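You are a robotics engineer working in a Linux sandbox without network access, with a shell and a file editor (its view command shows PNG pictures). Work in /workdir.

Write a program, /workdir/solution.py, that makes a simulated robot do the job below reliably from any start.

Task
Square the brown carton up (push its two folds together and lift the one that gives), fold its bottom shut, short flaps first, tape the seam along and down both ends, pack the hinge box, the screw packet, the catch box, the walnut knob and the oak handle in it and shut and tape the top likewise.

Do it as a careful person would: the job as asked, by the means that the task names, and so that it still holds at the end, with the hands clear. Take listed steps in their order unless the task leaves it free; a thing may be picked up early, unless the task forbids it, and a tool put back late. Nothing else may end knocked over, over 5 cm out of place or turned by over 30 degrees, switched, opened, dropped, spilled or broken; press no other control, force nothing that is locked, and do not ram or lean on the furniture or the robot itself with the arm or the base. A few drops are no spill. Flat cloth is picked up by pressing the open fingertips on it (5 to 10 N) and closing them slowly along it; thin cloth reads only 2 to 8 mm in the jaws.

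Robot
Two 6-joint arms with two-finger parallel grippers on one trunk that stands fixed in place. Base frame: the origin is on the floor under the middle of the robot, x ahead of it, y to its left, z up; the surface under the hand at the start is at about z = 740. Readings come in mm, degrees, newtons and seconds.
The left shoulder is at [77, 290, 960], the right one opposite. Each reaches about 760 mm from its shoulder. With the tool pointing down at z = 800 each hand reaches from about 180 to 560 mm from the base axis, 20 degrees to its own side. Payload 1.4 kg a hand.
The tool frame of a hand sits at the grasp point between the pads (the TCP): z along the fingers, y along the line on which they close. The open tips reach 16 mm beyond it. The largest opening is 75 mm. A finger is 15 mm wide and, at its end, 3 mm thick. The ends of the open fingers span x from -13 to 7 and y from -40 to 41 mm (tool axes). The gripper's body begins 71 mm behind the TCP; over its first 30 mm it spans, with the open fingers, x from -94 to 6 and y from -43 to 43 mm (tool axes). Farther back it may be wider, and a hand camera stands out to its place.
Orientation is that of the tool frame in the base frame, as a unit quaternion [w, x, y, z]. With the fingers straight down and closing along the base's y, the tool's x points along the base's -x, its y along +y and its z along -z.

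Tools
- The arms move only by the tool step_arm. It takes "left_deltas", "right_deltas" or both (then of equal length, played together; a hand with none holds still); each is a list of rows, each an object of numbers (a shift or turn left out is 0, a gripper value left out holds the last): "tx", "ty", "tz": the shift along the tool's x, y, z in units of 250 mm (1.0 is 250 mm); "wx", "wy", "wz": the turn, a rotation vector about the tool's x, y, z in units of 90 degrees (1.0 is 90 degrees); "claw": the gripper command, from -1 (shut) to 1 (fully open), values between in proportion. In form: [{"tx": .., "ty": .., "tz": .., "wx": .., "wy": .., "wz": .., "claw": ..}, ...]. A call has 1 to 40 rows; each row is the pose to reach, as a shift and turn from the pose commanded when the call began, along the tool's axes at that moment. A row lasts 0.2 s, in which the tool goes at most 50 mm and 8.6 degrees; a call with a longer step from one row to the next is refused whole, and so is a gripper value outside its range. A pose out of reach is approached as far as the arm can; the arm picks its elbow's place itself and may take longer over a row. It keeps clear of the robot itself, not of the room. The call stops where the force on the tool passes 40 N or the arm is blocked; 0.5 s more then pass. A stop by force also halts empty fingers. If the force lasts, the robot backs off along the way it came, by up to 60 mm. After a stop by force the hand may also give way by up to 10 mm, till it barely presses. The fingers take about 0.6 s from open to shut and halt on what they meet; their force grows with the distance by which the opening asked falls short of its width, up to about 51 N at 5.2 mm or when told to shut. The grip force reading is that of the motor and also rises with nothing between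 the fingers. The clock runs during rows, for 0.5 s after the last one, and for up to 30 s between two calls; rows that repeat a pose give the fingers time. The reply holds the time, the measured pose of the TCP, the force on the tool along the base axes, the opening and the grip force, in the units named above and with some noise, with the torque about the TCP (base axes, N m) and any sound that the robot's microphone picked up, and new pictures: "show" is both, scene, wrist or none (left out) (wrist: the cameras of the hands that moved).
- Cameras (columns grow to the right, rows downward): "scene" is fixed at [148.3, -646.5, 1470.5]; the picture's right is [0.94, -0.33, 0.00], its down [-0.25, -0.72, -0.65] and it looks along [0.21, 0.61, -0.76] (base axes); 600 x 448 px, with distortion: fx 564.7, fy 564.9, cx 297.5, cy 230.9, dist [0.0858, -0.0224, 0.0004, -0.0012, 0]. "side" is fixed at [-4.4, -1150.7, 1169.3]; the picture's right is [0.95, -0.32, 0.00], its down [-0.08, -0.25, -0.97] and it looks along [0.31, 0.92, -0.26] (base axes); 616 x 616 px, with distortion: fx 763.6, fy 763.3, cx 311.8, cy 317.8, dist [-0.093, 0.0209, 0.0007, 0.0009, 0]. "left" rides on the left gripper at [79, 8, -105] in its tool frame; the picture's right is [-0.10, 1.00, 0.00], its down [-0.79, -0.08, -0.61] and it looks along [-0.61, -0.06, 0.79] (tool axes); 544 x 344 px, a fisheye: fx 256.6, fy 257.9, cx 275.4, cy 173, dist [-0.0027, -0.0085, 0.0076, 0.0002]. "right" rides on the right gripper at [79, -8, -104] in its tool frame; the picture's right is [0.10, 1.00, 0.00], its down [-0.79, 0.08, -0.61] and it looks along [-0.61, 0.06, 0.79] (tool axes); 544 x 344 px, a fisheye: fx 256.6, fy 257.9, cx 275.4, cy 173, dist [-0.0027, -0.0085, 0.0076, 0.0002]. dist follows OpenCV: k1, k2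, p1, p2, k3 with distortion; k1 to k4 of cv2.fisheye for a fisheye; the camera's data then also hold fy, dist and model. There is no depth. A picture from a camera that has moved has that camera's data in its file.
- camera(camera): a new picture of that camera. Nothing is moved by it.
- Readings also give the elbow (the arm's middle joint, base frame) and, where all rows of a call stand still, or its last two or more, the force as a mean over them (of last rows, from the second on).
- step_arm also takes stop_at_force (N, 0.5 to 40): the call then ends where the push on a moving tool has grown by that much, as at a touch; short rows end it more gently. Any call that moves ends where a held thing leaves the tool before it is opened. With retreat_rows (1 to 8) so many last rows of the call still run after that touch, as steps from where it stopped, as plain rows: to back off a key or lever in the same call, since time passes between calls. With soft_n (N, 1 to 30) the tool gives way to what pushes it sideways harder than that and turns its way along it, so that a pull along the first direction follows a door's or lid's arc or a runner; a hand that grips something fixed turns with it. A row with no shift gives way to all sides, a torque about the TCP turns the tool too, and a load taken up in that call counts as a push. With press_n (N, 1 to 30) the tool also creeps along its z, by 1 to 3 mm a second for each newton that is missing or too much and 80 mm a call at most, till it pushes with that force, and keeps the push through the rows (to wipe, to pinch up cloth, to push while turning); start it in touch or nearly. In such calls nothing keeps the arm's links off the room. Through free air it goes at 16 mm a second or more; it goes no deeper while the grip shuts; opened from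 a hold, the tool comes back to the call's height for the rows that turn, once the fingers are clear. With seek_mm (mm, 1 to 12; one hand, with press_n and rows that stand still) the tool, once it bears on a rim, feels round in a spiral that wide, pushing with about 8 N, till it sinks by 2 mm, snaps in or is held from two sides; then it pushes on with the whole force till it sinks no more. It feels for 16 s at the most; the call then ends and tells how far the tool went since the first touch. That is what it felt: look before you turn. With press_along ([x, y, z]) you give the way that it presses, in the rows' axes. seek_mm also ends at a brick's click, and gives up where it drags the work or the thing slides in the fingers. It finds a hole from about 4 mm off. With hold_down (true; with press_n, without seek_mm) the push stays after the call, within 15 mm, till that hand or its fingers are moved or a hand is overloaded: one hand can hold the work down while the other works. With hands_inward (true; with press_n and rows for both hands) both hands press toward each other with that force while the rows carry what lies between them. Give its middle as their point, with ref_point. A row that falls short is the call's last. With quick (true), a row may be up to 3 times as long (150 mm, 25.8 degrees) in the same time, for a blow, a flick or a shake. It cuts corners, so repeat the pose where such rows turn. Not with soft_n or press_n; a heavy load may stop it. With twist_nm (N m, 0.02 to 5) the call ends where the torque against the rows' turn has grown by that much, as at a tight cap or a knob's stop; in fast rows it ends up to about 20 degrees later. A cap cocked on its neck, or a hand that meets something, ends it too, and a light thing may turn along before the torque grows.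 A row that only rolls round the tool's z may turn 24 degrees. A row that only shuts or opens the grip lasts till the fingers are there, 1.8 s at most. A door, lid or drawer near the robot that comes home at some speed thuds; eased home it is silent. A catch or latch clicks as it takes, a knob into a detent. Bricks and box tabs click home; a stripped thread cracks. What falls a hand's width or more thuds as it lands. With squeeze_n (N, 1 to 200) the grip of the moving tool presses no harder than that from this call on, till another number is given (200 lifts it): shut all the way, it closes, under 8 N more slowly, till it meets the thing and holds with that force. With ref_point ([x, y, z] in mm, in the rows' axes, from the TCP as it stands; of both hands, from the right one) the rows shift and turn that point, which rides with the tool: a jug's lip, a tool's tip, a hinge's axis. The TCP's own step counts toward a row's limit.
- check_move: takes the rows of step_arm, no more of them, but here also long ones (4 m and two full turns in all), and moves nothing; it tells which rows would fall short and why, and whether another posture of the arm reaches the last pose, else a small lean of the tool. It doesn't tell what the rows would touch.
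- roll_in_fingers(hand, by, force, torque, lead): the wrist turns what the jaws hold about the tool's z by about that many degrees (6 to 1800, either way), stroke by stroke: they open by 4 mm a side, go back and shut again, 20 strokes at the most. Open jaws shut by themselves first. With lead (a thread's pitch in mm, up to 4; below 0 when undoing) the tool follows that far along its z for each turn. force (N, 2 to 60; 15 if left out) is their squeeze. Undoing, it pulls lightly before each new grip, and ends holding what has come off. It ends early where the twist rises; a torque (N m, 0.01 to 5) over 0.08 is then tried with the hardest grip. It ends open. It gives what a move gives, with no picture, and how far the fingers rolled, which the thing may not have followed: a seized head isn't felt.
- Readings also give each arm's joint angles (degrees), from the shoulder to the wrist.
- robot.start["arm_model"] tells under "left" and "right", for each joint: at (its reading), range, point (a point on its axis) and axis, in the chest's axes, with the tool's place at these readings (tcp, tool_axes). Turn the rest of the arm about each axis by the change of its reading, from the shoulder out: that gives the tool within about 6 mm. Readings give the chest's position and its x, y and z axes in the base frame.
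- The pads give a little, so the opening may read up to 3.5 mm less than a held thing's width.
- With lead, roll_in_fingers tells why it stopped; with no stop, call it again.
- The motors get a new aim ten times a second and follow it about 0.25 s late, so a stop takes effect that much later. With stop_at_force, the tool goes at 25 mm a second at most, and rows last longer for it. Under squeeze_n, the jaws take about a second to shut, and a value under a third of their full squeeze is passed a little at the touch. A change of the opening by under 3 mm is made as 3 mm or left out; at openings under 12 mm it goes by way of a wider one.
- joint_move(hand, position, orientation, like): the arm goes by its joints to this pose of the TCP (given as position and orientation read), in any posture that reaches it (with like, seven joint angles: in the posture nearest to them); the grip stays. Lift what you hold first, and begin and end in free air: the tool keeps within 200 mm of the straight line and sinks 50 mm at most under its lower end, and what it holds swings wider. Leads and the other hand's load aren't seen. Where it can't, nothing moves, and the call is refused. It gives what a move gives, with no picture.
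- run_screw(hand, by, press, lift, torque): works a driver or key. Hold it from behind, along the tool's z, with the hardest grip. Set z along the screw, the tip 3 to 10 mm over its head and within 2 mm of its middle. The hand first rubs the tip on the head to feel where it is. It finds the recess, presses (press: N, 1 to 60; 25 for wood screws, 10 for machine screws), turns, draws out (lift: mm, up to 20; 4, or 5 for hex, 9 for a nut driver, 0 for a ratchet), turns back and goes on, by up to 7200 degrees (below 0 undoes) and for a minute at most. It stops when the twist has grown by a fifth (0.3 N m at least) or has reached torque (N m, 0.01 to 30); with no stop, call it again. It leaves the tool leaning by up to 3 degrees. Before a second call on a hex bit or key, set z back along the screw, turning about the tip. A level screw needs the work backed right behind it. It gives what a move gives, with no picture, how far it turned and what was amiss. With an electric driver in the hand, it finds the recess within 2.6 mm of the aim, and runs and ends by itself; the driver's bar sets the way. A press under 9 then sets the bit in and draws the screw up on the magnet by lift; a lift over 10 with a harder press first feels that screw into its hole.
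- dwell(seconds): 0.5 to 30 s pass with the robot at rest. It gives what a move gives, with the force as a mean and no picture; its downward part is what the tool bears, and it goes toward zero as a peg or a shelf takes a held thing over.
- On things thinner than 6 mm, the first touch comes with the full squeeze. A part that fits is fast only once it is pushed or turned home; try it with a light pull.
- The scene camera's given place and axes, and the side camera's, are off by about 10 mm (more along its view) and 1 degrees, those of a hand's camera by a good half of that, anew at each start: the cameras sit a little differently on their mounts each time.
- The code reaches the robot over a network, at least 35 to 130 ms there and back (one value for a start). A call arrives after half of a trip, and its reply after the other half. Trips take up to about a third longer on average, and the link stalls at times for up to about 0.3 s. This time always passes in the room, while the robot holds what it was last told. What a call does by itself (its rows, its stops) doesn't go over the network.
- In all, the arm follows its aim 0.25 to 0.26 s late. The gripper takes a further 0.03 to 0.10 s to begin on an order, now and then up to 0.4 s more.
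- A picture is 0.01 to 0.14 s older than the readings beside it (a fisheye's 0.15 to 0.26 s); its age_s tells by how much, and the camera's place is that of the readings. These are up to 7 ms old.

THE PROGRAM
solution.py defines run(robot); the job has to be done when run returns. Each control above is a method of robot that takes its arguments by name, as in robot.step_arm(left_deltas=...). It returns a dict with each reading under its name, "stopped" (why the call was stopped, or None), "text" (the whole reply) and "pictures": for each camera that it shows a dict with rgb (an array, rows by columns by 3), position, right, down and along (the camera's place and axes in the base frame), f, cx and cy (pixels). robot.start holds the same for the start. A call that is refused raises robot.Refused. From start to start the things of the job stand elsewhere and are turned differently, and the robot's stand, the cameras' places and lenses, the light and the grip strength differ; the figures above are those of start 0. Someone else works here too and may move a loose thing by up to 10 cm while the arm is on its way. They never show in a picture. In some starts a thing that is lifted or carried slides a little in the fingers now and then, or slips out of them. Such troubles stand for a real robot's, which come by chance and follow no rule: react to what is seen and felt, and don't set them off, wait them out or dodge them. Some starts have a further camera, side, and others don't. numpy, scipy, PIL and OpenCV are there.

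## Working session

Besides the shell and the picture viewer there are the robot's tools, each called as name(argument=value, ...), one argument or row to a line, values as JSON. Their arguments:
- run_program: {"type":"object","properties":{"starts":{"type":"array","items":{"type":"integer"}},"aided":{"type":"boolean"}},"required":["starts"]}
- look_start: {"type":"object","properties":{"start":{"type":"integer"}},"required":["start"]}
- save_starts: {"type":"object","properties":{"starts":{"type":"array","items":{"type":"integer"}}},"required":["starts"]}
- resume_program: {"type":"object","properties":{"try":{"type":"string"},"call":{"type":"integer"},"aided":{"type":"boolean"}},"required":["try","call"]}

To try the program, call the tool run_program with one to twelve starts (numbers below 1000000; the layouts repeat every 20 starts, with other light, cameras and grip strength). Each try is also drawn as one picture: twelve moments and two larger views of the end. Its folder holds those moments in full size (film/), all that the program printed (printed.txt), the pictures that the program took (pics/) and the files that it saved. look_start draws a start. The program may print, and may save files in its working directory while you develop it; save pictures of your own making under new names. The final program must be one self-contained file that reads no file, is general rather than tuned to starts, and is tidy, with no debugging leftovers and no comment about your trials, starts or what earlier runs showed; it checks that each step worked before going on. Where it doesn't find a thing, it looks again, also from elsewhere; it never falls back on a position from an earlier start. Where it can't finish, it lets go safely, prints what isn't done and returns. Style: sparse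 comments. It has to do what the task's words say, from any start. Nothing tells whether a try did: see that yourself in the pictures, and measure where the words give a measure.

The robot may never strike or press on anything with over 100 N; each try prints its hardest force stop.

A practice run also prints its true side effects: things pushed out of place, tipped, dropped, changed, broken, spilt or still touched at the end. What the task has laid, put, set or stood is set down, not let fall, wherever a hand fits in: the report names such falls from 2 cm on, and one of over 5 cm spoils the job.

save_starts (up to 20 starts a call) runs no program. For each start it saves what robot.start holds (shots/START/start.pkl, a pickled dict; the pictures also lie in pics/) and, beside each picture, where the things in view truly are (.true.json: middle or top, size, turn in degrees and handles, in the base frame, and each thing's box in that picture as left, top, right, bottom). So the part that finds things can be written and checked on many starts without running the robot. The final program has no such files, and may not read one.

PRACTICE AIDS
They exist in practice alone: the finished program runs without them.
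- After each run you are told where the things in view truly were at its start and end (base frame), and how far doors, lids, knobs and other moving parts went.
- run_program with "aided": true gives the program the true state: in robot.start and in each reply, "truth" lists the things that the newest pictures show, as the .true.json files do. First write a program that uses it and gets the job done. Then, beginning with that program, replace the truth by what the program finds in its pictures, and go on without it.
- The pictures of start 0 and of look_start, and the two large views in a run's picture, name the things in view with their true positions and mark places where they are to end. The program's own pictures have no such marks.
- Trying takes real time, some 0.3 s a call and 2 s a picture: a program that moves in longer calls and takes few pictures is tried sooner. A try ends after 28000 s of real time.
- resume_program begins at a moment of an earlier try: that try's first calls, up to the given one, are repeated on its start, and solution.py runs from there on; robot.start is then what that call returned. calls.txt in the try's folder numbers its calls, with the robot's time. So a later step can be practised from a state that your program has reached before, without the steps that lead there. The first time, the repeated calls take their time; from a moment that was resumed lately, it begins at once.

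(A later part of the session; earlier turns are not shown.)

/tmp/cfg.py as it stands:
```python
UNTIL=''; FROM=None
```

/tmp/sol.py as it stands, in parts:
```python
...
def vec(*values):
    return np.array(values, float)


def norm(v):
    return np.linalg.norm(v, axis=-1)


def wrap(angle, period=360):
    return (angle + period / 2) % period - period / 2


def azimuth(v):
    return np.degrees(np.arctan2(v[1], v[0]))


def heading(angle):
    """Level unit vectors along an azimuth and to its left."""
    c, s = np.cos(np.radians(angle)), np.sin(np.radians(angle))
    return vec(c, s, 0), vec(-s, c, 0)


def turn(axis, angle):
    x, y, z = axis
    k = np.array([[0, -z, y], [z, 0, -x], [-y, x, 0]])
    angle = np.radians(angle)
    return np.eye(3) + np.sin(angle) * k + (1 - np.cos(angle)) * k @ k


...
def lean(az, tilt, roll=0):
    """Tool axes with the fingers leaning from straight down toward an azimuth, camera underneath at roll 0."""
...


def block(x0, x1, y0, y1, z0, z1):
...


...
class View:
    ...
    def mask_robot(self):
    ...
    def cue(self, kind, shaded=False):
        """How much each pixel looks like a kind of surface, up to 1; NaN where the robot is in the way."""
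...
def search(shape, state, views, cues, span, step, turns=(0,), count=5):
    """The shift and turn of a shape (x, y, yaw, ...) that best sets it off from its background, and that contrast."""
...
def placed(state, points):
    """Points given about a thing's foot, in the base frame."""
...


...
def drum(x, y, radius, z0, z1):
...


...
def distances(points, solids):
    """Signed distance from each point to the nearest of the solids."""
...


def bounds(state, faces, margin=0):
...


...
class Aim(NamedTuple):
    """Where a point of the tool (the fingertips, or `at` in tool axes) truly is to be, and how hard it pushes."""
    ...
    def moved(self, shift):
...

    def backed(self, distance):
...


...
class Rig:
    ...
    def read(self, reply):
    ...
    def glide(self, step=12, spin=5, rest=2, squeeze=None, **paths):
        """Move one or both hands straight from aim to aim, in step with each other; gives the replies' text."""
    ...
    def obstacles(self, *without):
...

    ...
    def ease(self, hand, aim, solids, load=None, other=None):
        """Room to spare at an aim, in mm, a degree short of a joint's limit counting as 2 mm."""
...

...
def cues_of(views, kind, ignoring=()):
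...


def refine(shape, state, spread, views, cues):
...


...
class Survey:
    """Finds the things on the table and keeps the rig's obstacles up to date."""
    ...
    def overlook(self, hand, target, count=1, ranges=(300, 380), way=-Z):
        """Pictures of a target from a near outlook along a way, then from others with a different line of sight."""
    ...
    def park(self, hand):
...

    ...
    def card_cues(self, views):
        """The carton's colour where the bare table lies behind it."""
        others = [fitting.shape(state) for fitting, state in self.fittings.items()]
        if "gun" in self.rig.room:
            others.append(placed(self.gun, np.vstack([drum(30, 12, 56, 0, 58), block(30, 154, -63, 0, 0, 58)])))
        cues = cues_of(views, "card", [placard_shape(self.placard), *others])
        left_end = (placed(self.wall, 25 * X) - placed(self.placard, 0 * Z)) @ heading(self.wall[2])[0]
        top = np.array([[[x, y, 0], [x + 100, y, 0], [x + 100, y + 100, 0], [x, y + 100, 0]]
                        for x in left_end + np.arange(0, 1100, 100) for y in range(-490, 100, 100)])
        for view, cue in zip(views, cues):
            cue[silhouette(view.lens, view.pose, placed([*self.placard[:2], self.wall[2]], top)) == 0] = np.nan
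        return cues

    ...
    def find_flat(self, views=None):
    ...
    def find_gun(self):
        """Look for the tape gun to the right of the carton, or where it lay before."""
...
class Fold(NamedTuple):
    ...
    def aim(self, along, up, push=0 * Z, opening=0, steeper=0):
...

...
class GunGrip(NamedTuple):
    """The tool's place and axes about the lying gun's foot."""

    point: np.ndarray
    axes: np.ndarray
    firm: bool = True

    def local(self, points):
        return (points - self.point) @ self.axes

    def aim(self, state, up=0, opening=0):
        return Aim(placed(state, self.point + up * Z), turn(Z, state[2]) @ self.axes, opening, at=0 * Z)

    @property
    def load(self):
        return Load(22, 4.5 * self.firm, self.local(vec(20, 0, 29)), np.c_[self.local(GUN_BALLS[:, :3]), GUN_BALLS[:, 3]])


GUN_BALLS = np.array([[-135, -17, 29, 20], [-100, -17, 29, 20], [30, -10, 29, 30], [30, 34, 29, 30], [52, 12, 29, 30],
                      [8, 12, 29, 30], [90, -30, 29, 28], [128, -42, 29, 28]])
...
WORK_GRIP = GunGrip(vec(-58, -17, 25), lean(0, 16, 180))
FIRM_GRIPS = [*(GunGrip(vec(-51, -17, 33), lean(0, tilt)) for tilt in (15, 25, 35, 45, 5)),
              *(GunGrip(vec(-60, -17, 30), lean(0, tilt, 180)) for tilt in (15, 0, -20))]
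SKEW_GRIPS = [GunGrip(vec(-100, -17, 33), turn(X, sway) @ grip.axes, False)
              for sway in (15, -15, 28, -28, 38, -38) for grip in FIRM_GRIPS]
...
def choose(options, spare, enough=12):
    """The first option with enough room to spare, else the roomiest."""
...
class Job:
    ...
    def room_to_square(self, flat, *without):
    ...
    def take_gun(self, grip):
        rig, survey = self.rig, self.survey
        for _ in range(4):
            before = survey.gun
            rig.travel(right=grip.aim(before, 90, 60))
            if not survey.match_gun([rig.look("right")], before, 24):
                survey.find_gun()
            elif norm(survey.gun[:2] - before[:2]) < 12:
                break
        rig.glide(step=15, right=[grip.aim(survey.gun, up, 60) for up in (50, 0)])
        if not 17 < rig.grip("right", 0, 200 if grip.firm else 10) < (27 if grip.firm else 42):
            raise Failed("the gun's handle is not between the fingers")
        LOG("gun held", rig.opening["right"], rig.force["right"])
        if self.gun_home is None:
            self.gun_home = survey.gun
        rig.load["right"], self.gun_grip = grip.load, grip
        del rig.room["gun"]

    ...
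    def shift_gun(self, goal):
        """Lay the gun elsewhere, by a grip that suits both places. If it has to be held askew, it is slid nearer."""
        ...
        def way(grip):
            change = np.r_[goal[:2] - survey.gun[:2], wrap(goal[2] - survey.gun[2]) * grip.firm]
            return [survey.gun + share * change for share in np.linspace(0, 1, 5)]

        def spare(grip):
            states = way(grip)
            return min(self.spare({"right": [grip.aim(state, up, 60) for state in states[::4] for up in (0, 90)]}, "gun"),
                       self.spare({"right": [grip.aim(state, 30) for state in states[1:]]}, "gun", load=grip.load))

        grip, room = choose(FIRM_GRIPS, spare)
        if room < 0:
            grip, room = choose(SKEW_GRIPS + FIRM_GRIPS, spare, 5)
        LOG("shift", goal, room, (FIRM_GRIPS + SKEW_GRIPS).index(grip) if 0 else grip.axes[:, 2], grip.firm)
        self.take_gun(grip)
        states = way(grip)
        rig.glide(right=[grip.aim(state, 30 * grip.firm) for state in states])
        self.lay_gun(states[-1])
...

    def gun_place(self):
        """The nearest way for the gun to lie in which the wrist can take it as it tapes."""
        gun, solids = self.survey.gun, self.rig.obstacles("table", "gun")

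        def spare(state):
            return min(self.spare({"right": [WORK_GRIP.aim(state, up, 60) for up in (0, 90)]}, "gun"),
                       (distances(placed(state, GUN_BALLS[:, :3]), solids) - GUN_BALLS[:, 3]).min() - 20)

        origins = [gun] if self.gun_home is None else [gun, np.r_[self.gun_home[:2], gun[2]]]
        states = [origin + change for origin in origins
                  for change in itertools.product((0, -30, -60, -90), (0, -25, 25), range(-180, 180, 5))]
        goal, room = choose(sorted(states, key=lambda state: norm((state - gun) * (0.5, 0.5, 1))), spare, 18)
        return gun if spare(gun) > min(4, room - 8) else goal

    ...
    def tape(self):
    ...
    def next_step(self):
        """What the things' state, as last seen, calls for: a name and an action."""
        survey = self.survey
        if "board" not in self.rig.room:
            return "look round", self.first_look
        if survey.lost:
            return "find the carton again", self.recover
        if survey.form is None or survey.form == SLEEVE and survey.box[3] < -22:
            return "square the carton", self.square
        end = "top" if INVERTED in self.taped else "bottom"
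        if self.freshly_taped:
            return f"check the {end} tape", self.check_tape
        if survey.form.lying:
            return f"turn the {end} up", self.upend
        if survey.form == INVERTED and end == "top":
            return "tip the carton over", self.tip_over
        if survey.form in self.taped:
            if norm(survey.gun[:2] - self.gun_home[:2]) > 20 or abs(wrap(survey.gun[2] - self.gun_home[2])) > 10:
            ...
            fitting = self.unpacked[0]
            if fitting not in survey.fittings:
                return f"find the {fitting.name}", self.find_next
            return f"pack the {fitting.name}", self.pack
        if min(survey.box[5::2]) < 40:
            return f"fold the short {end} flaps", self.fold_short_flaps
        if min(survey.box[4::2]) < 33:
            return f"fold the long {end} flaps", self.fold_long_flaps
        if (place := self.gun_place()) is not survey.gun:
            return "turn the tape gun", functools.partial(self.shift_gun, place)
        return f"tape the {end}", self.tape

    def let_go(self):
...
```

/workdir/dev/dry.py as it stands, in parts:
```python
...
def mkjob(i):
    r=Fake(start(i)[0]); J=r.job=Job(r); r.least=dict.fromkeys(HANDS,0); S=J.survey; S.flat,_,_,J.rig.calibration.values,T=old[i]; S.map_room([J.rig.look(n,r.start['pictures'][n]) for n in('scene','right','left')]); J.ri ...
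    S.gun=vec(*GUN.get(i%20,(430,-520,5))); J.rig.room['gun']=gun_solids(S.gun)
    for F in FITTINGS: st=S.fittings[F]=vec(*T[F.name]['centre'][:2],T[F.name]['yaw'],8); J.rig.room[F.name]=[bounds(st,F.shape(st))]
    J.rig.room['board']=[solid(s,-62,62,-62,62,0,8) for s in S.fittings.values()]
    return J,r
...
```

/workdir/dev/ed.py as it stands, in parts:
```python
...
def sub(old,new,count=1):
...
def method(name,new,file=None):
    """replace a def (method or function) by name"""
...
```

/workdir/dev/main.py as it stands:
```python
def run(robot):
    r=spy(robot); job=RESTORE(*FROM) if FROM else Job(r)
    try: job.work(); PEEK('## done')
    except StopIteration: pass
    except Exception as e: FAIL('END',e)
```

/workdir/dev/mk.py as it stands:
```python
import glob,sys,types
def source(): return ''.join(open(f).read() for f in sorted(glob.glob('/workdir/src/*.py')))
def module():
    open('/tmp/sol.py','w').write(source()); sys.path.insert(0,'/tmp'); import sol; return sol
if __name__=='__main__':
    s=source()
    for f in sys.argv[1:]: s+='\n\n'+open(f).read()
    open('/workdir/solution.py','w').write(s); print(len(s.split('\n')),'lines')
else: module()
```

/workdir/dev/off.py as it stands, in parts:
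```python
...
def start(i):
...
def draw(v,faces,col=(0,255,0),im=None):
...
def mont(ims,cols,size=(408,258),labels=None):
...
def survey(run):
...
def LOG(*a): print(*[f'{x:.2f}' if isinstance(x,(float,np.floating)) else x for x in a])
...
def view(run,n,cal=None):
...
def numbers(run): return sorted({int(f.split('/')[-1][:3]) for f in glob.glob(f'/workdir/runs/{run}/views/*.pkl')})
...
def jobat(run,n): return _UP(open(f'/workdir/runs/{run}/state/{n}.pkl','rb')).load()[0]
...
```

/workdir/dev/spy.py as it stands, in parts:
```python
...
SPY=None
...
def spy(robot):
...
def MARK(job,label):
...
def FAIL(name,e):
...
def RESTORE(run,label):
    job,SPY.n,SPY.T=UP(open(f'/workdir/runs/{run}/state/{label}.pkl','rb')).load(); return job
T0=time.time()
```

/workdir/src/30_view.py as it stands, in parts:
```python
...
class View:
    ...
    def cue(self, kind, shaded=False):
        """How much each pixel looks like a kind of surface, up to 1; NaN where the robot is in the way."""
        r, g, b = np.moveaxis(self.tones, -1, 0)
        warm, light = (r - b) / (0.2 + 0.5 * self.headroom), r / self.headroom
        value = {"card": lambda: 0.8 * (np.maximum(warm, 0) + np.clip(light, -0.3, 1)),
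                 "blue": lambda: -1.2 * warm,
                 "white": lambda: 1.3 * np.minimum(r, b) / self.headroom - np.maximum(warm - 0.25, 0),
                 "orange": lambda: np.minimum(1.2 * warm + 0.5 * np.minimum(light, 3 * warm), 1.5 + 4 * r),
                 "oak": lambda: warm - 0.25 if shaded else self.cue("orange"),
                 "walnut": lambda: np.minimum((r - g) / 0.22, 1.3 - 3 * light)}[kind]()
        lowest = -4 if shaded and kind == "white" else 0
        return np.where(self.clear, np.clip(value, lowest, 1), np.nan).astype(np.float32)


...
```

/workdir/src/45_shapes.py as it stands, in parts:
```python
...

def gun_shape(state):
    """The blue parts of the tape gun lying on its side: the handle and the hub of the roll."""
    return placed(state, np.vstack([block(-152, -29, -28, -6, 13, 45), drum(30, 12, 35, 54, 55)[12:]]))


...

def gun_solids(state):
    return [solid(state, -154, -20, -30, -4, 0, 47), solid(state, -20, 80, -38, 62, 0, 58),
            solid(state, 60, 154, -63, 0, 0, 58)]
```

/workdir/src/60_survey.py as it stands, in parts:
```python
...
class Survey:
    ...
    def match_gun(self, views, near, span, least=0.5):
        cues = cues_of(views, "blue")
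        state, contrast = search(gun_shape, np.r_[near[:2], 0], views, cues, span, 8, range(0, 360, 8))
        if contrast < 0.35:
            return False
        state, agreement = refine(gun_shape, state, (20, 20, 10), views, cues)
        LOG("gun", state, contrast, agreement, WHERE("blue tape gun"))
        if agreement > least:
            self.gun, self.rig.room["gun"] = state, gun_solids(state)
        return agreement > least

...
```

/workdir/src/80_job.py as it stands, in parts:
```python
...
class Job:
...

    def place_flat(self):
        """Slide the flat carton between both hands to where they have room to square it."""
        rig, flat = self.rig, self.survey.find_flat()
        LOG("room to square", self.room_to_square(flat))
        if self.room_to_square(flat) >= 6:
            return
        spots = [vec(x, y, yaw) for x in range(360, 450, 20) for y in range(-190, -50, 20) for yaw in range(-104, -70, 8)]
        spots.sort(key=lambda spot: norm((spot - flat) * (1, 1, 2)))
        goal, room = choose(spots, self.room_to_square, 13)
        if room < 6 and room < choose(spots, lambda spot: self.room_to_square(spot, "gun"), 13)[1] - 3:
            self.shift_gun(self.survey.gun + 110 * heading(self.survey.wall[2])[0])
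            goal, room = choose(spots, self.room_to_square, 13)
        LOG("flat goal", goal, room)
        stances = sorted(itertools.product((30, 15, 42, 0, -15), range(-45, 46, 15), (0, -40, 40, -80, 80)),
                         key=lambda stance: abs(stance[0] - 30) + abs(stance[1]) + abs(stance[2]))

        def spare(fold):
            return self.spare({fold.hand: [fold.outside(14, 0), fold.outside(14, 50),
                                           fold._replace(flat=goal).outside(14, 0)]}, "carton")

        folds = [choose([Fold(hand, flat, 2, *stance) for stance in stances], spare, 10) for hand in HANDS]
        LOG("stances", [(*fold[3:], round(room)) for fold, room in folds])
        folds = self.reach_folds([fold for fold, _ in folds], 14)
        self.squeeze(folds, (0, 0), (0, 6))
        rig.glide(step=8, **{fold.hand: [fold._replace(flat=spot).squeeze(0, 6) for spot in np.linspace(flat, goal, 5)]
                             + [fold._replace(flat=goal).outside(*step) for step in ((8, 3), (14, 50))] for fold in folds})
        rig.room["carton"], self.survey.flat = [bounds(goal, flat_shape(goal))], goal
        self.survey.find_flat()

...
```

```bash
cd /workdir && cat > /tmp/a.py <<'E'
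from off import *
s,T=start(7)
mont([s['pictures'][c]['rgb'][...,::-1].copy() for c in ('scene','side','right','left') if c in s['pictures']],2,(600,448))
for k,t in T.items(): 
    if 'flap' not in k and 'wall' not in k: print(k,t['centre'],t.get('yaw'),t.get('size'))
old=pickle.load(open('/workdir/dev/first.pkl','rb'))
for i in range(20): print(i,old[i][0], [ (k,t['centre'][:2],t.get('yaw')) for k,t in start(i)[1].items() if 'card' in k and 'carton' not in k or 'sheet' in k or 'placard' in k or 'guide' in k])
E
dev/py /tmp/a.py; cat dev/ed.py dev/fake.py
```

```text
brown carton [351.0, -203.0, 742.0] -151.0 [190.0, 96.0, 4.0]
hinge box [650.0, -2.0, 761.0] -41.0 [80.0, 42.0, 26.0]
import glob
def sub(old,new,count=1):
    hits=[f for f in glob.glob('/workdir/src/*.py')+glob.glob('/workdir/dev/spy.py')+glob.glob('/workdir/dev/main.py') if old in open(f).read()]
    assert len(hits)==1 and (count==0 or open(hits[0]).read().count(old)==count),(hits,old[:60],[open(h).read().count(old) for h in hits])
    s=open(hits[0]).read(); open(hits[0],'w').write(s.replace(old,new))
def method(name,new,file=None):
    """replace a def (method or function) by name"""
    import re
    hits=[]
    for f in glob.glob('/workdir/src/'+(file or '')+'*.py'):
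        s=open(f).read()
        for m in re.finditer(r'^( *)def '+name+r'\(',s,re.M): hits.append((f,s,m))
    assert len(hits)==1,(name,[h[0] for h in hits])
    f,s,m=hits[0]; lines=s[m.start():].split('\n'); n=len(m.group(1)); k=1
    while k<len(lines) and (not lines[k].strip() or len(lines[k])-len(lines[k].lstrip())>n): k+=1
    while not lines[k-1].strip(): k-=1
    new=new.strip('\n')
    rest='\n'.join(lines[k:])
    open(f,'w').write(s[:m.start()]+(new+'\n'+rest if new else rest.lstrip('\n')))
from off import *
class Fake:
    """kinematic robot without pictures"""
    class Refused(Exception): pass
    def __init__(s,start): s.start=start; s.P={h:tool(start,h) for h in HANDS}; s.o={h:75 for h in HANDS}; s.n=0; s.rows=0; s.log=[]
    def reply(s):
        r=dict(text='heard: rip, snap',stopped=None); s.n+=1
        for h,(p,R) in s.P.items():
            x,y,z,w=Rotation.from_matrix(R).as_quat(); r.update({h+'_position':p,h+'_orientation':[w,x,y,z],h+'_opening':s.o[h],h+'_wrist_force':[0,0,0]})
        return r
    def step_arm(s,**k):
        L={}
        for h in HANDS:
            p0,R0=s.P[h]
            for r in k.get(h+'_deltas',[]):
                s.P[h]=p0+R0@vec(r['tx'],r['ty'],r['tz'])*250,R0@turn_by(90*vec(r['wx'],r['wy'],r['wz'])); s.o[h]=max(s.least[h],37.5*(r['claw']+1)); L.setdefault(h,[]).append(inverse(h,*s.P[h]))
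        s.rows+=max(map(len,L.values())); s.log.append(L); return s.reply()
    def dwell(s,**k): return s.reply()
    def camera(s,camera): s.n+=1; return s.startTraceback (most recent call last):
  File "/tmp/a.py", line 5, in <module>
    if 'flap' not in k and 'wall' not in k: print(k,t['centre'],t.get('yaw'),t.get('size'))
                                                    ~^^^^^^^^^^
KeyError: 'centre'
```

View /workdir/v/m.png

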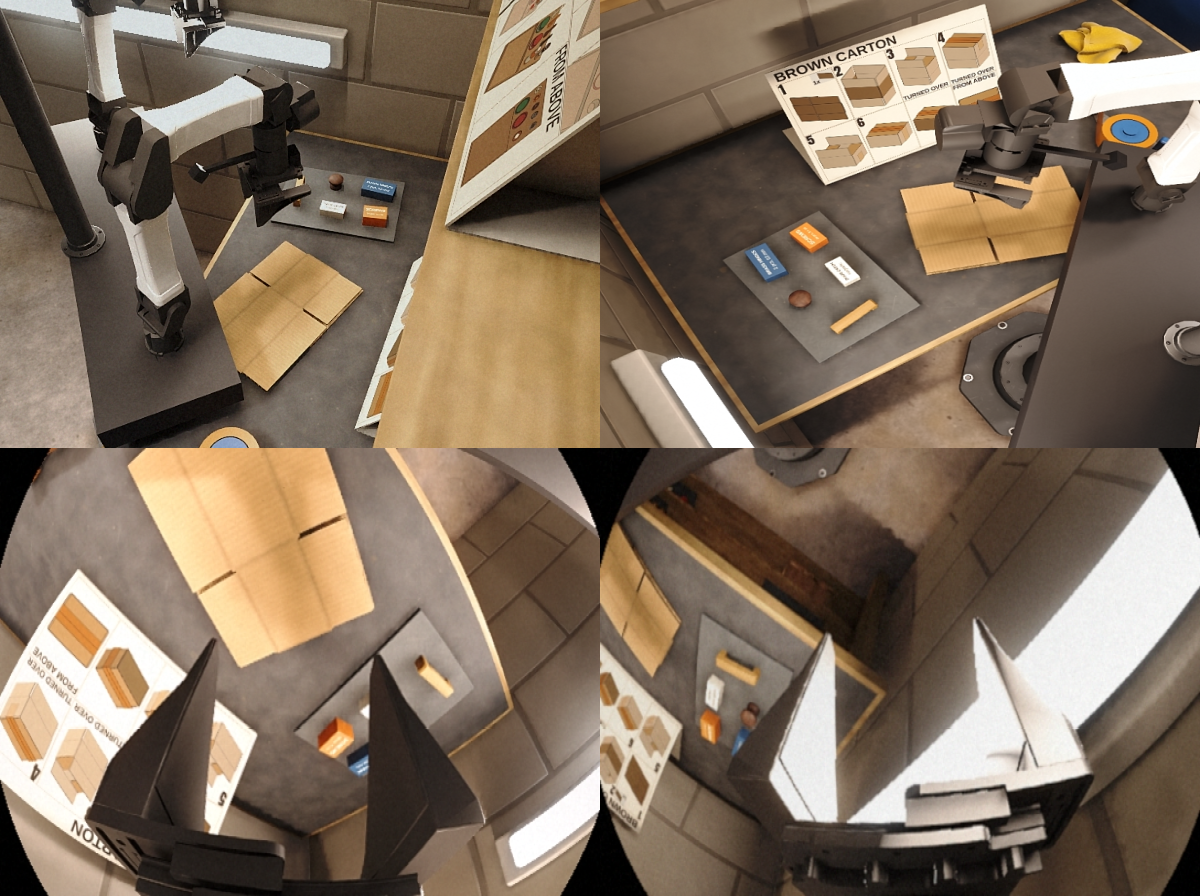

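```bash
cd /workdir && cp -r src /tmp/src_079 && cp -r src dev/src_079 && cat > /tmp/e.py <<'E'
from ed import *
sub('''    def place_flat(self):
        """Slide the flat carton between both hands to where they have room to square it."""
        rig, flat = self.rig, self.survey.find_flat()
        LOG("room to square", self.room_to_square(flat))
        if self.room_to_square(flat) >= 6:
            return
        spots = [vec(x, y, yaw) for x in range(360, 450, 20) for y in range(-190, -50, 20) for yaw in range(-104, -70, 8)]
        spots.sort(key=lambda spot: norm((spot - flat) * (1, 1, 2)))
        goal, room = choose(spots, self.room_to_square, 13)
        if room < 6 and room < choose(spots, lambda spot: self.room_to_square(spot, "gun"), 13)[1] - 3:
            self.shift_gun(self.survey.gun + 110 * heading(self.survey.wall[2])[0])
            goal, room = choose(spots, self.room_to_square, 13)
''','''    def squaring_place(self, *without):
        """The nearest place with room to square the carton even if it is slid a little amiss."""
        spots = [vec(x, y, yaw) for x in range(360, 450, 20) for y in range(-190, -50, 20) for yaw in range(-104, -70, 8)]

        def spare(spot):
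            room = self.room_to_square(spot, *without)
            return room - 50 if room < 0 else min(room, self.room_to_square(spot + (14, 0, -4), *without) + 10)

        return choose(sorted(spots, key=lambda spot: norm((spot - self.survey.flat) * (1, 1, 2))), spare, 13)

    def place_flat(self):
        self.survey.find_flat()
        for least in (6, -2, -2):
            LOG("room to square", self.room_to_square(self.survey.flat))
            if self.room_to_square(self.survey.flat) >= least:
                break
            self.slide_flat()

    def slide_flat(self):
        """Slide the flat carton between both hands to where they have room to square it."""
        rig, flat = self.rig, self.survey.flat
        goal, room = self.squaring_place()
        if room < 6 and room < self.squaring_place("gun")[1] - 3:
            self.shift_gun(self.survey.gun + np.r_[110 * heading(self.survey.wall[2])[0], 0])
            goal, room = self.squaring_place()
''')
method('gun_shape','''
GUN_PARTS = np.array([block(-152, -29, -28, -6, 13, 45), block(-20, 80, -38, 62, 0, 58),
                      block(60, 126, -52, 0, 0, 58), block(126, 154, -63, 0, 0, 58)])
GUN_HANDLE = vec(-60, -17, 29)


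def gun_axes(state):
    """State: x, y, yaw and the roll about the handle: 0 lying on its plate, 90 standing, 180 lying on its tape."""
    return turn(Z, state[2]) @ turn(Y, -7 * heading(state[3])[0][1]) @ turn(X, state[3])


def on_gun(state, points):
    axes = gun_axes(state)
    height = ((GUN_HANDLE - GUN_PARTS) @ axes[2]).max()
    return (points - GUN_HANDLE) @ axes.T + placed(state, np.r_[GUN_HANDLE[:2], height])


def gun_shape(state):
    """The tape gun's handle and roll."""
    return on_gun(state, np.vstack([GUN_PARTS[0], drum(30, 12, 51, 4, 54)]))
''')
method('gun_solids','''
def gun_solids(state):
    return [bounds(state, part) for part in on_gun(state, GUN_PARTS)]
''')
sub('''                 "oak": lambda''','''                 "gun": lambda: np.maximum(self.cue("blue"), self.cue("orange")),
                 "oak": lambda''')
E
dev/py /tmp/e.py; cat > /tmp/a.py <<'E'
from off import *
ims=[]
for r,ns,roll in (('079_start57',[199,217,219,225],90),('079_start57',[168],0),('073_start18',[206,208,210],0),('073_start25',[586,588,590],0),('071_start28',[428],0)):
  for n in ns:
    v=view(r,n); v.mask_robot() if not hasattr(v,'clear') else 0
    t=view(r,ns[-1]).T['blue tape gun']; st=vec(*t['centre'][:2],t['yaw'],roll)
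    st[:2]+=st[:2]-on_gun(st,vec(0,0,29))[:2]
    print(on_gun(st,vec(0,0,29)),t['centre'],(vec(*t['handles'][0])-on_gun(st,0*Z))@gun_axes(st))
    c=np.uint8(np.nan_to_num(v.cue('gun'),nan=.25)*255)[...,None].repeat(3,2)
    ims.append(draw(v,gun_shape(st),(0,0,255),c))
mont(ims,4)
E
dev/py /tmp/a.py
```

```text
[ 478.  -444.   787.2] [478.0, -444.0, 789.0] [-94.3  -3.7  28.4]
[ 478.  -444.   787.2] [478.0, -444.0, 789.0] [-94.3  -3.7  28.4]
[ 478.  -444.   787.2] [478.0, -444.0, 789.0] [-94.3  -3.7  28.4]
[ 478.  -444.   787.2] [478.0, -444.0, 789.0] [-94.3  -3.7  28.4]
[ 353. -509.  769.] [353.0, -509.0, 769.0] [-93.2 -17.5  29. ]
[ 630. -448.  769.] [630.0, -448.0, 769.0] [-93.3 -15.9  29. ]
[ 630. -448.  769.] [630.0, -448.0, 769.0] [-93.3 -15.9  29. ]
[ 630. -448.  769.] [630.0, -448.0, 769.0] [-93.3 -15.9  29. ]
[ 566. -719.  769.] [566.0, -719.0, 769.0] [-92.6 -16.6  29. ]
[ 566. -719.  769.] [566.0, -719.0, 769.0] [-92.6 -16.6  29. ]
[ 566. -719.  769.] [566.0, -719.0, 769.0] [-92.6 -16.6  29. ]
[ 482. -582.  769.] [482.0, -582.0, 769.0] [-94.2 -16.9  29. ]
```

View /workdir/v/m.png

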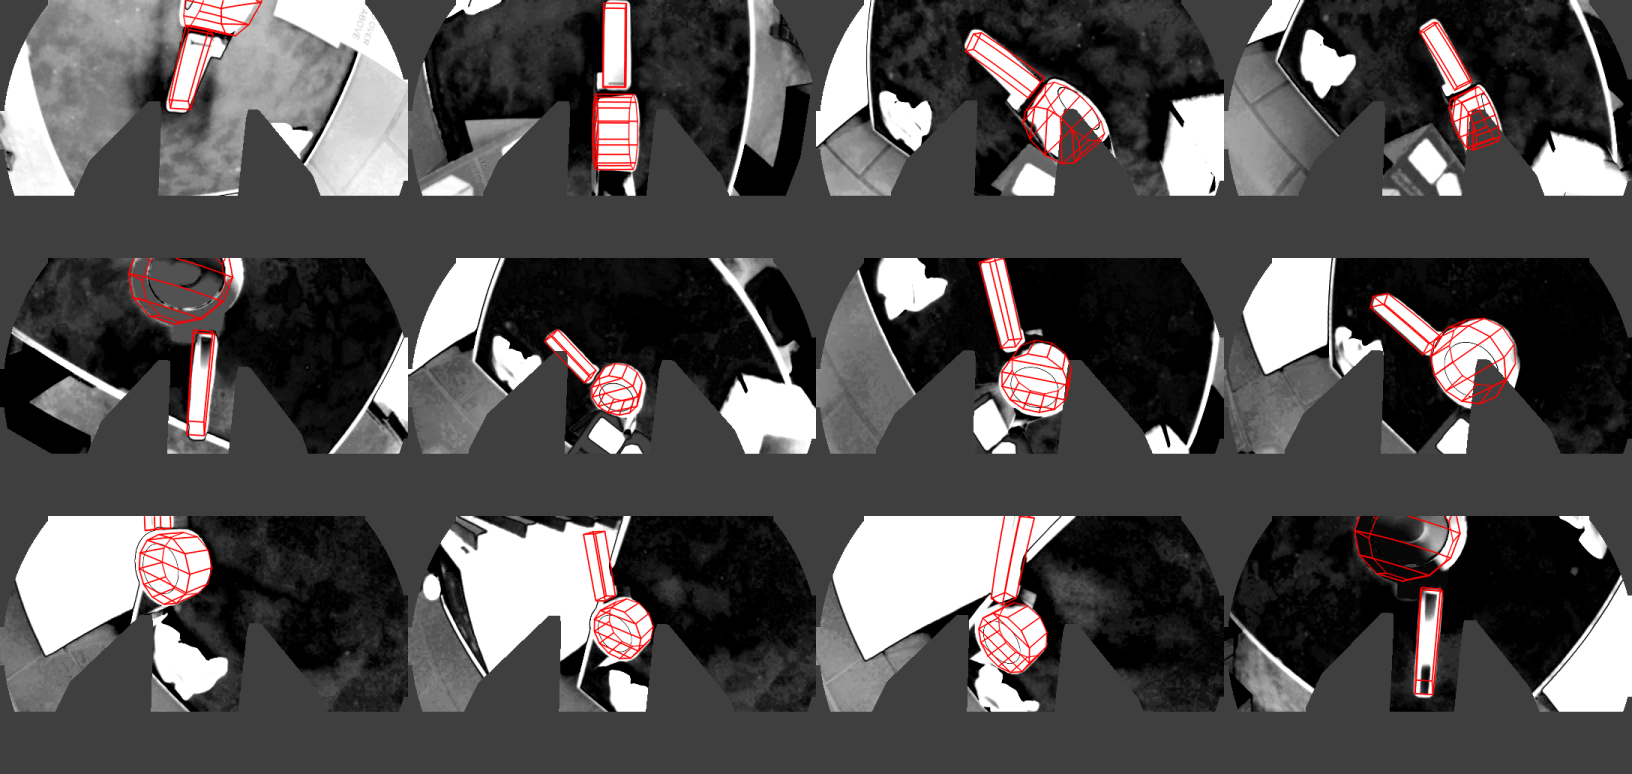

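```bash
cd /workdir && cat > /tmp/e.py <<'E'
from ed import *
sub('''GUN_PARTS = np.array([block(-152, -29, -28, -6, 13, 45), block(-20, 80, -38, 62, 0, 58),
                      block(60, 126, -52, 0, 0, 58), block(126, 154, -63, 0, 0, 58)])''','''GUN_PARTS = np.array([block(-152, -29, -28, -6, 13, 45), block(-22, 82, -40, 62, 0, 58), block(60, 154, -49, 0, 0, 58)])''')
sub('''turn(Y, -7 * heading(state[3])[0][1]) @ ''','')
sub("drum(30, 12, 51, 4, 54)","drum(30, 12, 52, 4, 54)")
E
dev/py /tmp/e.py; cat > /tmp/a.py <<'E'
from off import *
sets=[('079_start57',ns) for ns in ([197,199],[217,219],[223,225],[215],[193],[312,314],[316,318])]+[('073_start18',[208,210]),('073_start25',[588,590]),('073_start25',[586])]
for r in sorted(glob.glob('runs/07[59]_*')):
    r=r[5:]; m=re.findall(r'^(\d+) gun \[',open(f'runs/{r}/log.txt').read(),re.M)[:2]; N=numbers(r); k=N.index(int(m[1]))
    sets+=[(r,[int(m[0])]),(r,N[k-1:k+1])]
for r,ns in sets:
    vs=[view(r,n) for n in ns]; t=[view(r,n).T.get('blue tape gun') for n in numbers(r) if ns[-1]<=n<ns[-1]+6][-1]
    cues=cues_of(vs,'gun'); o=''
    t0=time.time()
    for roll in (0,90,180):
        st,c=search(gun_shape,vec(t['centre'][0]+50,t['centre'][1]-30,0,roll),vs,cues,200,8,range(0,360,8),3)
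        st,a=refine(gun_shape,st,(20,20,10,.01),vs,cues)
        o+=f' | {c:.2f} {a:.2f} {norm(on_gun(st,29*Z)[:2]-t["centre"][:2]):3.0f} {wrap(st[2]-t["yaw"]):4.0f}'
    print(r,ns,t['tilt'],o,round(time.time()-t0))
E
timeout 560 dev/py /tmp/a.py
```

```text
079_start57 [197, 199] 90  | 0.23 0.24  55  173 | 0.23 0.48  53  175 | 0.28 0.35  57 -168 8
079_start57 [217, 219] 90  | 0.57 0.33   7  -14 | 0.61 0.73   4    0 | 0.44 0.28   4    8 8
079_start57 [223, 225] 90  | 0.37 0.43   4   -9 | 0.42 0.70   5   -2 | 0.35 0.61  12    0 9
079_start57 [215] 90  | 0.22 0.31 126  -86 | 0.21 0.41 122  -95 | 0.30 0.68   8    1 3
079_start57 [193] 90  | 0.23 0.34 198 -102 | 0.16 0.14 196 -111 | 0.22 0.76 310  -43 4
079_start57 [312, 314] 90  | 0.58 0.45  17  -20 | 0.61 0.71   4    0 | 0.52 0.36   4    3 9
079_start57 [316, 318] 90  | 0.27 0.34   3  -10 | 0.36 0.54   5    0 | 0.30 0.42  11   -1 8
073_start18 [208, 210] 0  | 0.68 0.73   4   -2 | 0.43 0.35  28   20 | 0.57 0.58   6   44 7
073_start25 [588, 590] 0  | 0.50 0.58  10   -6 | 0.40 0.28  62  162 | 0.59 0.54  58  177 7
073_start25 [586] 0  | 0.50 0.65   7   -2 | 0.42 0.14  46  116 | 0.70 0.71  39  131 4
075_start11 [44] 0  | 0.58 0.51   7    1 | 0.55 0.28   4   16 | 0.61 0.55  67 -160 5
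075_start11 [46, 48] 0  | 0.50 0.49   9    0 | 0.48 0.41  82 -178 | 0.50 0.54  68 -171 9
075_start15 [43] 0  | 0.50 0.42  22   -5 | 0.47 0.52  67  180 | 0.47 0.46  81 -179 5
075_start15 [45, 47] 0  | 0.27 0.48  10   -2 | 0.26 0.14  15 -151 | 0.24 0.38  57  172 9
075_start16 [43] 0  | 0.61 0.65   8    1 | 0.40 0.52  77 -178 | 0.57 0.53  18   19 5
075_start16 [45, 47] 0  | 0.50 0.59   8    1 | 0.34 0.47  57 -178 | 0.43 0.47  58  169 10
075_start17 [44] 0  | 0.36 0.70  12   -1 | 0.53 0.53 107    4 | 0.35 0.23  81 -137 5
075_start17 [46, 48] 0  | 0.55 0.69   9   -0 | 0.39 0.30  18    5 | 0.34 0.58  58  164 9
075_start18 [44] 0  | 0.49 0.73   9   -2 | 0.41 0.34  58  -71 | 0.50 0.52   3   37 5
075_start18 [46, 48] 0  | 0.58 0.67   5    0 | 0.37 0.33  75 -179 | 0.43 0.42  59 -176 9
075_start25 [44] 0  | 0.38 0.81   8   -1 | 0.35 0.58  16    1 | 0.36 0.21  99  172 4
075_start25 [46, 48] 0  | 0.34 0.62  10   -1 | 0.30 0.39  19   -1 | 0.31 0.25 101  169 8
075_start26 [44] 0  | 0.56 0.66   8   -1 | 0.31 0.32 275  -18 | 0.35 0.09 124  150 5
075_start26 [46, 48] 0  | 0.41 0.59  10   -2 | 0.36 0.45  64  180 | 0.38 0.24 100 -133 9
075_start39 [43] 0  | 0.46 0.66  15   -3 | 0.41 0.40  38   -9 | 0.44 0.47  10   32 5
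075_start39 [45, 47] 0  | 0.41 0.47  15   -3 | 0.47 0.44  31    1 | 0.33 0.37 227  101 9
079_start40 [44] 0  | 0.37 0.48   6   -1 | 0.33 0.31  34   -1 | 0.30 0.41  88   54 5
079_start40 [46, 48] 0  | 0.41 0.51   7   -1 | 0.33 0.51  63  179 | 0.31 0.24 157  -21 9
079_start45 [44] 0  | 0.47 0.79   8   -1 | 0.52 0.65  18    1 | 0.38 0.24 104 -174 4
079_start45 [46, 48] 0  | 0.40 0.65  10   -0 | 0.29 0.36  18    0 | 0.34 0.21 102  171 9
079_start48 [45] 0  | 0.50 0.70   7   -3 | 0.39 0.44  13   16 | 0.37 0.37  32    1 4
079_start48 [47, 49] 0  | 0.23 0.80   5   -2 | 0.24 0.60  79  180 | 0.22 0.46  36   -1 9
079_start49 [43] 0  | 0.52 0.73   7   -1 | 0.51 0.45  15   -2 | 0.45 0.66  67  166 3
079_start49 [45, 47] 0  | 0.68 0.70   5    2 | 0.39 0.28  38  -59 | 0.62 0.56   5   39 9
079_start53 [43] 0  | 0.47 0.78  10   -2 | 0.46 0.65   8  -47 | 0.39 0.38 197  -36 4
079_start53 [45, 47] 0  | 0.61 0.68   8    0 | 0.46 0.44  94 -180 | 0.42 0.51  11   18 8
079_start54 [43] 0  | 0.35 0.68   6   -2 | 0.31 0.45  71  179 | 0.46 0.19  96 -132 5
079_start54 [45, 47] 0  | 0.38 0.60   5    0 | 0.35 0.47  77 -180 | 0.32 0.42 369   82 9
079_start57 [43] 0  | 0.49 0.59  63 -149 | 0.53 0.43  22   -3 | 0.55 0.53  64 -148 4
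079_start57 [45, 47] 0  | 0.60 0.62   2    0 | 0.40 0.33  50 -108 | 0.62 0.54  56  164 10
079_start58 [44] 0  | 0.48 0.61   4   -2 | 0.41 0.34  44  -73 | 0.45 0.51   4   36 4
079_start58 [46, 48] 0  | 0.60 0.68   4   -0 | 0.42 0.33 101 -179 | 0.43 0.47  59 -164 9
```

```bash
cd /workdir && cat > /tmp/e.py <<'E'
from ed import *
sub('''    """The tool's place and axes about the lying gun's foot."""''','''    """The tool's place and axes on the gun. A grip that is not firm only slides it."""''')
sub('''        return Aim(placed(state, self.point + up * Z), turn(Z, state[2]) @ self.axes, opening, at=0 * Z)
''','''        return Aim(on_gun(state, self.point) + up * Z, gun_axes(state) @ self.axes, opening, at=0 * Z)

    def from_above(self, state):
        back = turn(X, -state[3])
        return self._replace(point=GUN_HANDLE + back @ (self.point - GUN_HANDLE), axes=back @ self.axes)
''')
sub('''FIRM_GRIPS = [*''','''ROLLING_GRIP = GunGrip(vec(-60, -17, 29), lean(0, 25))
FIRM_GRIPS = [*''')
sub('''        if not 17 < rig.grip("right", 0, 200 if grip.firm else 10) < (27 if grip.firm else 42):''',
'''        if not 17 < rig.grip("right", 0, 200 if grip.firm else 10) < abs(grip.axes[:, 1]) @ (0, 22, 32) + 5:''')
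sub('''            change = np.r_[goal[:2] - survey.gun[:2], wrap(goal[2] - survey.gun[2]) * grip.firm]''','''            change = np.r_[goal[:2] - survey.gun[:2], wrap(goal[2] - survey.gun[2]) * grip.firm, 0]''')
sub('''            return min(self.spare({"right": [grip.aim(state, up, 60) for state in states[::4] for up in (0, 90)]}, "gun"),
                       self.spare({"right": [grip.aim(state, 30) for state in states[1:]]}, "gun", load=grip.load))

        grip, room = choose(FIRM_GRIPS, spare)
        if room < 0:
            grip, room = choose(SKEW_GRIPS + FIRM_GRIPS, spare, 5)
        LOG("shift", goal, room, (FIRM_GRIPS + SKEW_GRIPS).index(grip) if 0 else grip.axes[:, 2], grip.firm)
''','''            return min(self.spare({"right": [grip.aim(state, up, 60) for state in states[::4] for up in (0, 90)]}, "gun"),
                       self.spare({"right": [grip.aim(state, 30) for state in states[1:]]}, "gun", load=grip.load),
                       rig.ease("right", grip.aim(survey.gun, 0, 30), rig.room["gun"][1:]) + 8)

        firm, skew = ([grip.from_above(survey.gun) for grip in grips] for grips in (FIRM_GRIPS, SKEW_GRIPS))
        grip, room = choose(firm, spare)
        if room < 0:
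            grip, room = choose(skew + firm, spare, 5)
        LOG("shift", goal, room, grip.axes[:, 2], grip.firm)
''')
method('gun_place','''
    def gun_place(self, poses):
        """The nearest way for the gun to rest in which the hand has room for its poses on it."""
        gun, solids = self.survey.gun, self.rig.obstacles("table", "gun")

        def spare(state):
            return min(self.spare({"right": poses(state)}, "gun"),
                       *((distances(on_gun([*state[:3], roll], GUN_BALLS[:, :3]), solids) - GUN_BALLS[:, 3]).min() - 20
                         for roll in {0, state[3]}))

        origins = [gun] if self.gun_home is None else [gun, np.r_[self.gun_home[:2], gun[2:]]]
        states = [origin + change for origin in origins
                  for change in itertools.product((0, -30, -60, -90), (0, -25, 25), range(-180, 180, 5), [0])]
        goal, room = choose(sorted(states, key=lambda state: norm((state - gun) * (0.5, 0.5, 1, 1))), spare, 18)
        return gun if spare(gun) > min(4, room - 8) else goal

    def right_gun(self):
        """Roll a gun that has fallen the wrong way up by a quarter turn toward its plate."""
        rig, survey = self.rig, self.survey
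        self.take_gun(ROLLING_GRIP.from_above(survey.gun))
        _, *rolling, back, up = rolling_poses(survey.gun)
        rig.load["right"] = None
        rig.glide(step=6, right=rolling)
        rig.grip("right", back.opening)
        rig.glide(right=[back, up])
        survey.find_gun()
''')
open('/workdir/src/70_moves.py','a').write('''

def taking_poses(state):
    return [WORK_GRIP.aim(state, up, 60) for up in (90, 0)]


def rolling_poses(state):
    grip = ROLLING_GRIP.from_above(state)
    rolling = [grip.aim(state - (0, 0, 0, roll), 2) for roll in np.linspace(0, 72, 5)]
    back = rolling[-1].backed(45)._replace(opening=44)
    return [grip.aim(state, 90, 60), *rolling, back, back.moved(90 * Z)]
''')
sub('''        if (place := self.gun_place()) is not survey.gun:
            return "turn the tape gun", functools.partial(self.shift_gun, place)
        return f"tape the {end}", self.tape
''','''        return self.turning_step(taking_poses) or (f"tape the {end}", self.tape)

    def turning_step(self, poses):
        place = self.gun_place(poses)
        return place is not self.survey.gun and ("turn the tape gun", functools.partial(self.shift_gun, place))
''')
sub('''            return "find the carton again", self.recover
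''','''            return "find the carton again", self.recover
        if survey.gun[3]:
            return self.turning_step(rolling_poses) or ("right the tape gun", self.right_gun)
''')
sub("others.append(placed(self.gun, np.vstack(","others.append(on_gun(self.gun, np.vstack(")
sub('''.load(); return job''','''.load()
    if len(job.survey.gun)==3:
        job.survey.gun=np.r_[job.survey.gun,0]
        if job.gun_home is not None: job.gun_home=np.r_[job.gun_home,0]
    return job''')
E
dev/py /tmp/e.py; cat > /tmp/a.py <<'E'
from dry import *
import sol
sol.LOG=LOG
J,r=mkjob(17); K=jobat('079_start57',202); J.rig.room=K.rig.room; J.gun_home=np.r_[K.gun_home,0]; S=J.survey; S.form,S.box=K.survey.form,K.survey.box
S.park('left')
for g in FIRM_GRIPS+[ROLLING_GRIP]:
    print([round(J.rig.ease('right',g.from_above(st).aim(st,0,30),gun_solids(st)[1:])) for st in (vec(470,-480,0,0),vec(470,-480,0,90),vec(470,-480,80,0),vec(470,-480,80,90))])
for roll in (90,180):
  for x,y in ((382,-483),(450,-550),(530,-530)):
    print(roll,x,y,[round(J.spare({'right':rolling_poses(vec(x,y,yaw,roll))},'gun')) for yaw in range(-90,91,15)])
  S.gun=vec(478,-444,78,roll); J.rig.room['gun']=gun_solids(S.gun); t=time.time()
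  p=J.gun_place(rolling_poses); print(p,time.time()-t,J.spare({'right':rolling_poses(p)},'gun'))
  J.shift_gun(p); J.right_gun()
E
dev/py /tmp/a.py
```

```text
room [ 638.7 -249.2 -102.3] [474.6 401.6 -96.3]Traceback (most recent call last):
  File "/tmp/a.py", line 4, in <module>
    J,r=mkjob(17); K=jobat('079_start57',202); J.rig.room=K.rig.room; J.gun_home=np.r_[K.gun_home,0]; S=J.survey; S.form,S.box=K.survey.form,K.survey.box
        ~~~~~^^^^
  File "/workdir/dev/dry.py", line 36, in mkjob
    S.gun=vec(*GUN.get(i%20,(430,-520,5))); J.rig.room['gun']=gun_solids(S.gun)
                                                              ~~~~~~~~~~^^^^^^^
  File "/tmp/sol.py", line 577, in gun_solids
    return [bounds(state, part) for part in on_gun(state, GUN_PARTS)]
                                            ~~~~~~^^^^^^^^^^^^^^^^^^
  File "/tmp/sol.py", line 510, in on_gun
    axes = gun_axes(state)
  File "/tmp/sol.py", line 506, in gun_axes
    return turn(Z, state[2]) @ turn(X, state[3])
                                       ~~~~~^^^
IndexError: index 3 is out of bounds for axis 0 with size 3
```

```bash
cd /workdir && sed -i 's/S.gun=vec(\*GUN.get(i%20,(430,-520,5)))/S.gun=vec(*GUN.get(i%20,(430,-520,5)),0)/' dev/dry.py && dev/py /tmp/a.py
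```

```text
room [ 638.7 -249.2 -102.3] [474.6 401.6 -96.3]
[12, -17, 8, -17]
[18, -6, -1, -6]
[18, 5, -13, -13]
[17, 17, -35, -35]
[6, -21, 6, -21]
[-61, -61, 14, 13]
[-66, -66, 34, 19]
[-78, -78, 27, -16]
[26, 2, -3, -3]
90 382 -483 [-119, -114, -63, -21, -47, -24, -20, -78, -104, -81, -52, -33, -121]
90 450 -550 [-270, -180, -95, -20, 20, 33, 7, -26, -34, -25, -21, -37, -90]
90 530 -530 [-418, -332, -228, -95, 20, 3, 29, 11, -4, -3, -70, -128, -177]
[ 381.5 -514.8  -12.    90. ] 4.933727025985718 13.419555465791404
shift [ 381.5 -514.8  -12.    90. ] 1.78 [ 0.4 -0.9 -0. ] True
gun held 22 [0. 0. 0.]
gun laid [0. 0. 0.]
gun held 22 [0. 0. 0.]
180 382 -483 [-119, -114, -64, -21, -47, -24, -19, -78, -103, -80, -52, -31, -121]
180 450 -550 [-270, -179, -95, -21, 20, 30, 8, -25, -33, -25, -20, -36, -90]
180 530 -530 [-417, -332, -227, -94, 20, 3, 29, 12, -3, 1, -69, -126, -176]
[ 381.5 -514.8  -12.   180. ] 5.128748416900635 13.419555465791404
shift [ 381.5 -514.8  -12.   180. ] 18.51 [ 0.3 -0.   1. ] True
gun held 22 [0. 0. 0.]
gun laid [0. 0. 0.]
gun held 22 [0. 0. 0.]
```

```bash
cd /workdir && cat > /tmp/t.py <<'E'
T0=time.time()
def run(robot):
    r=spy(robot); J=RESTORE(*FROM); S=J.survey; rig=J.rig; want=[90]
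    def find_gun(S):
        near=placed(S.gun,-40*X)
        S.overlook('right',near,2); t=SPY.T['blue tape gun']
        st=vec(*t['centre'][:2],azimuth(vec(*t['centre'])-t['handles'][0]),90*round(t['tilt']/90))
        st[2]-=azimuth(on_gun(vec(0,0,0,st[3]),29*Z)-on_gun(vec(0,0,0,st[3]),vec(-93,-17,29)))
        st[:2]+=st[:2]-on_gun(st,29*Z)[:2]
        S.gun=st; rig.room['gun']=gun_solids(st); LOG('gun',st,t)
    Survey.find_gun=find_gun
    try:
        S.lost=None; S.gun=vec(478,-444,78,90); S.find_gun(); S.park('left')
        def rev(state):
            grip = ROLLING_GRIP.from_above(state)
            rolling = [grip.aim(state + (0, 0, 0, roll), 2) for roll in np.linspace(0, 50, 5)]
            back = rolling[-1].backed(45)._replace(opening=54)
            return [grip.aim(state, 90, 60), *rolling, back, back.moved(90 * Z)]
        if s:=J.turning_step(rev): s[1](); S.find_gun()
        global rolling_poses
        keep=rolling_poses; rolling_poses=rev; J.right_gun(); rolling_poses=keep
        S.overlook('right',placed(S.gun,0*X),4)
        MARK(J,'flipped')
        for _ in range(3):
            if not S.gun[3]: break
            if s:=J.turning_step(rolling_poses): s[1](); S.find_gun()
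            J.right_gun(); MARK(J,'rolled')
    except Exception as e: FAIL('END',e)
Survey.match_gun=lambda *a:True
E
echo "UNTIL=''; FROM=('079_start57','202')" > /tmp/cfg.py; python3 dev/mk.py dev/spy.py /tmp/cfg.py /tmp/t.py
```

```text
2150 lines
```

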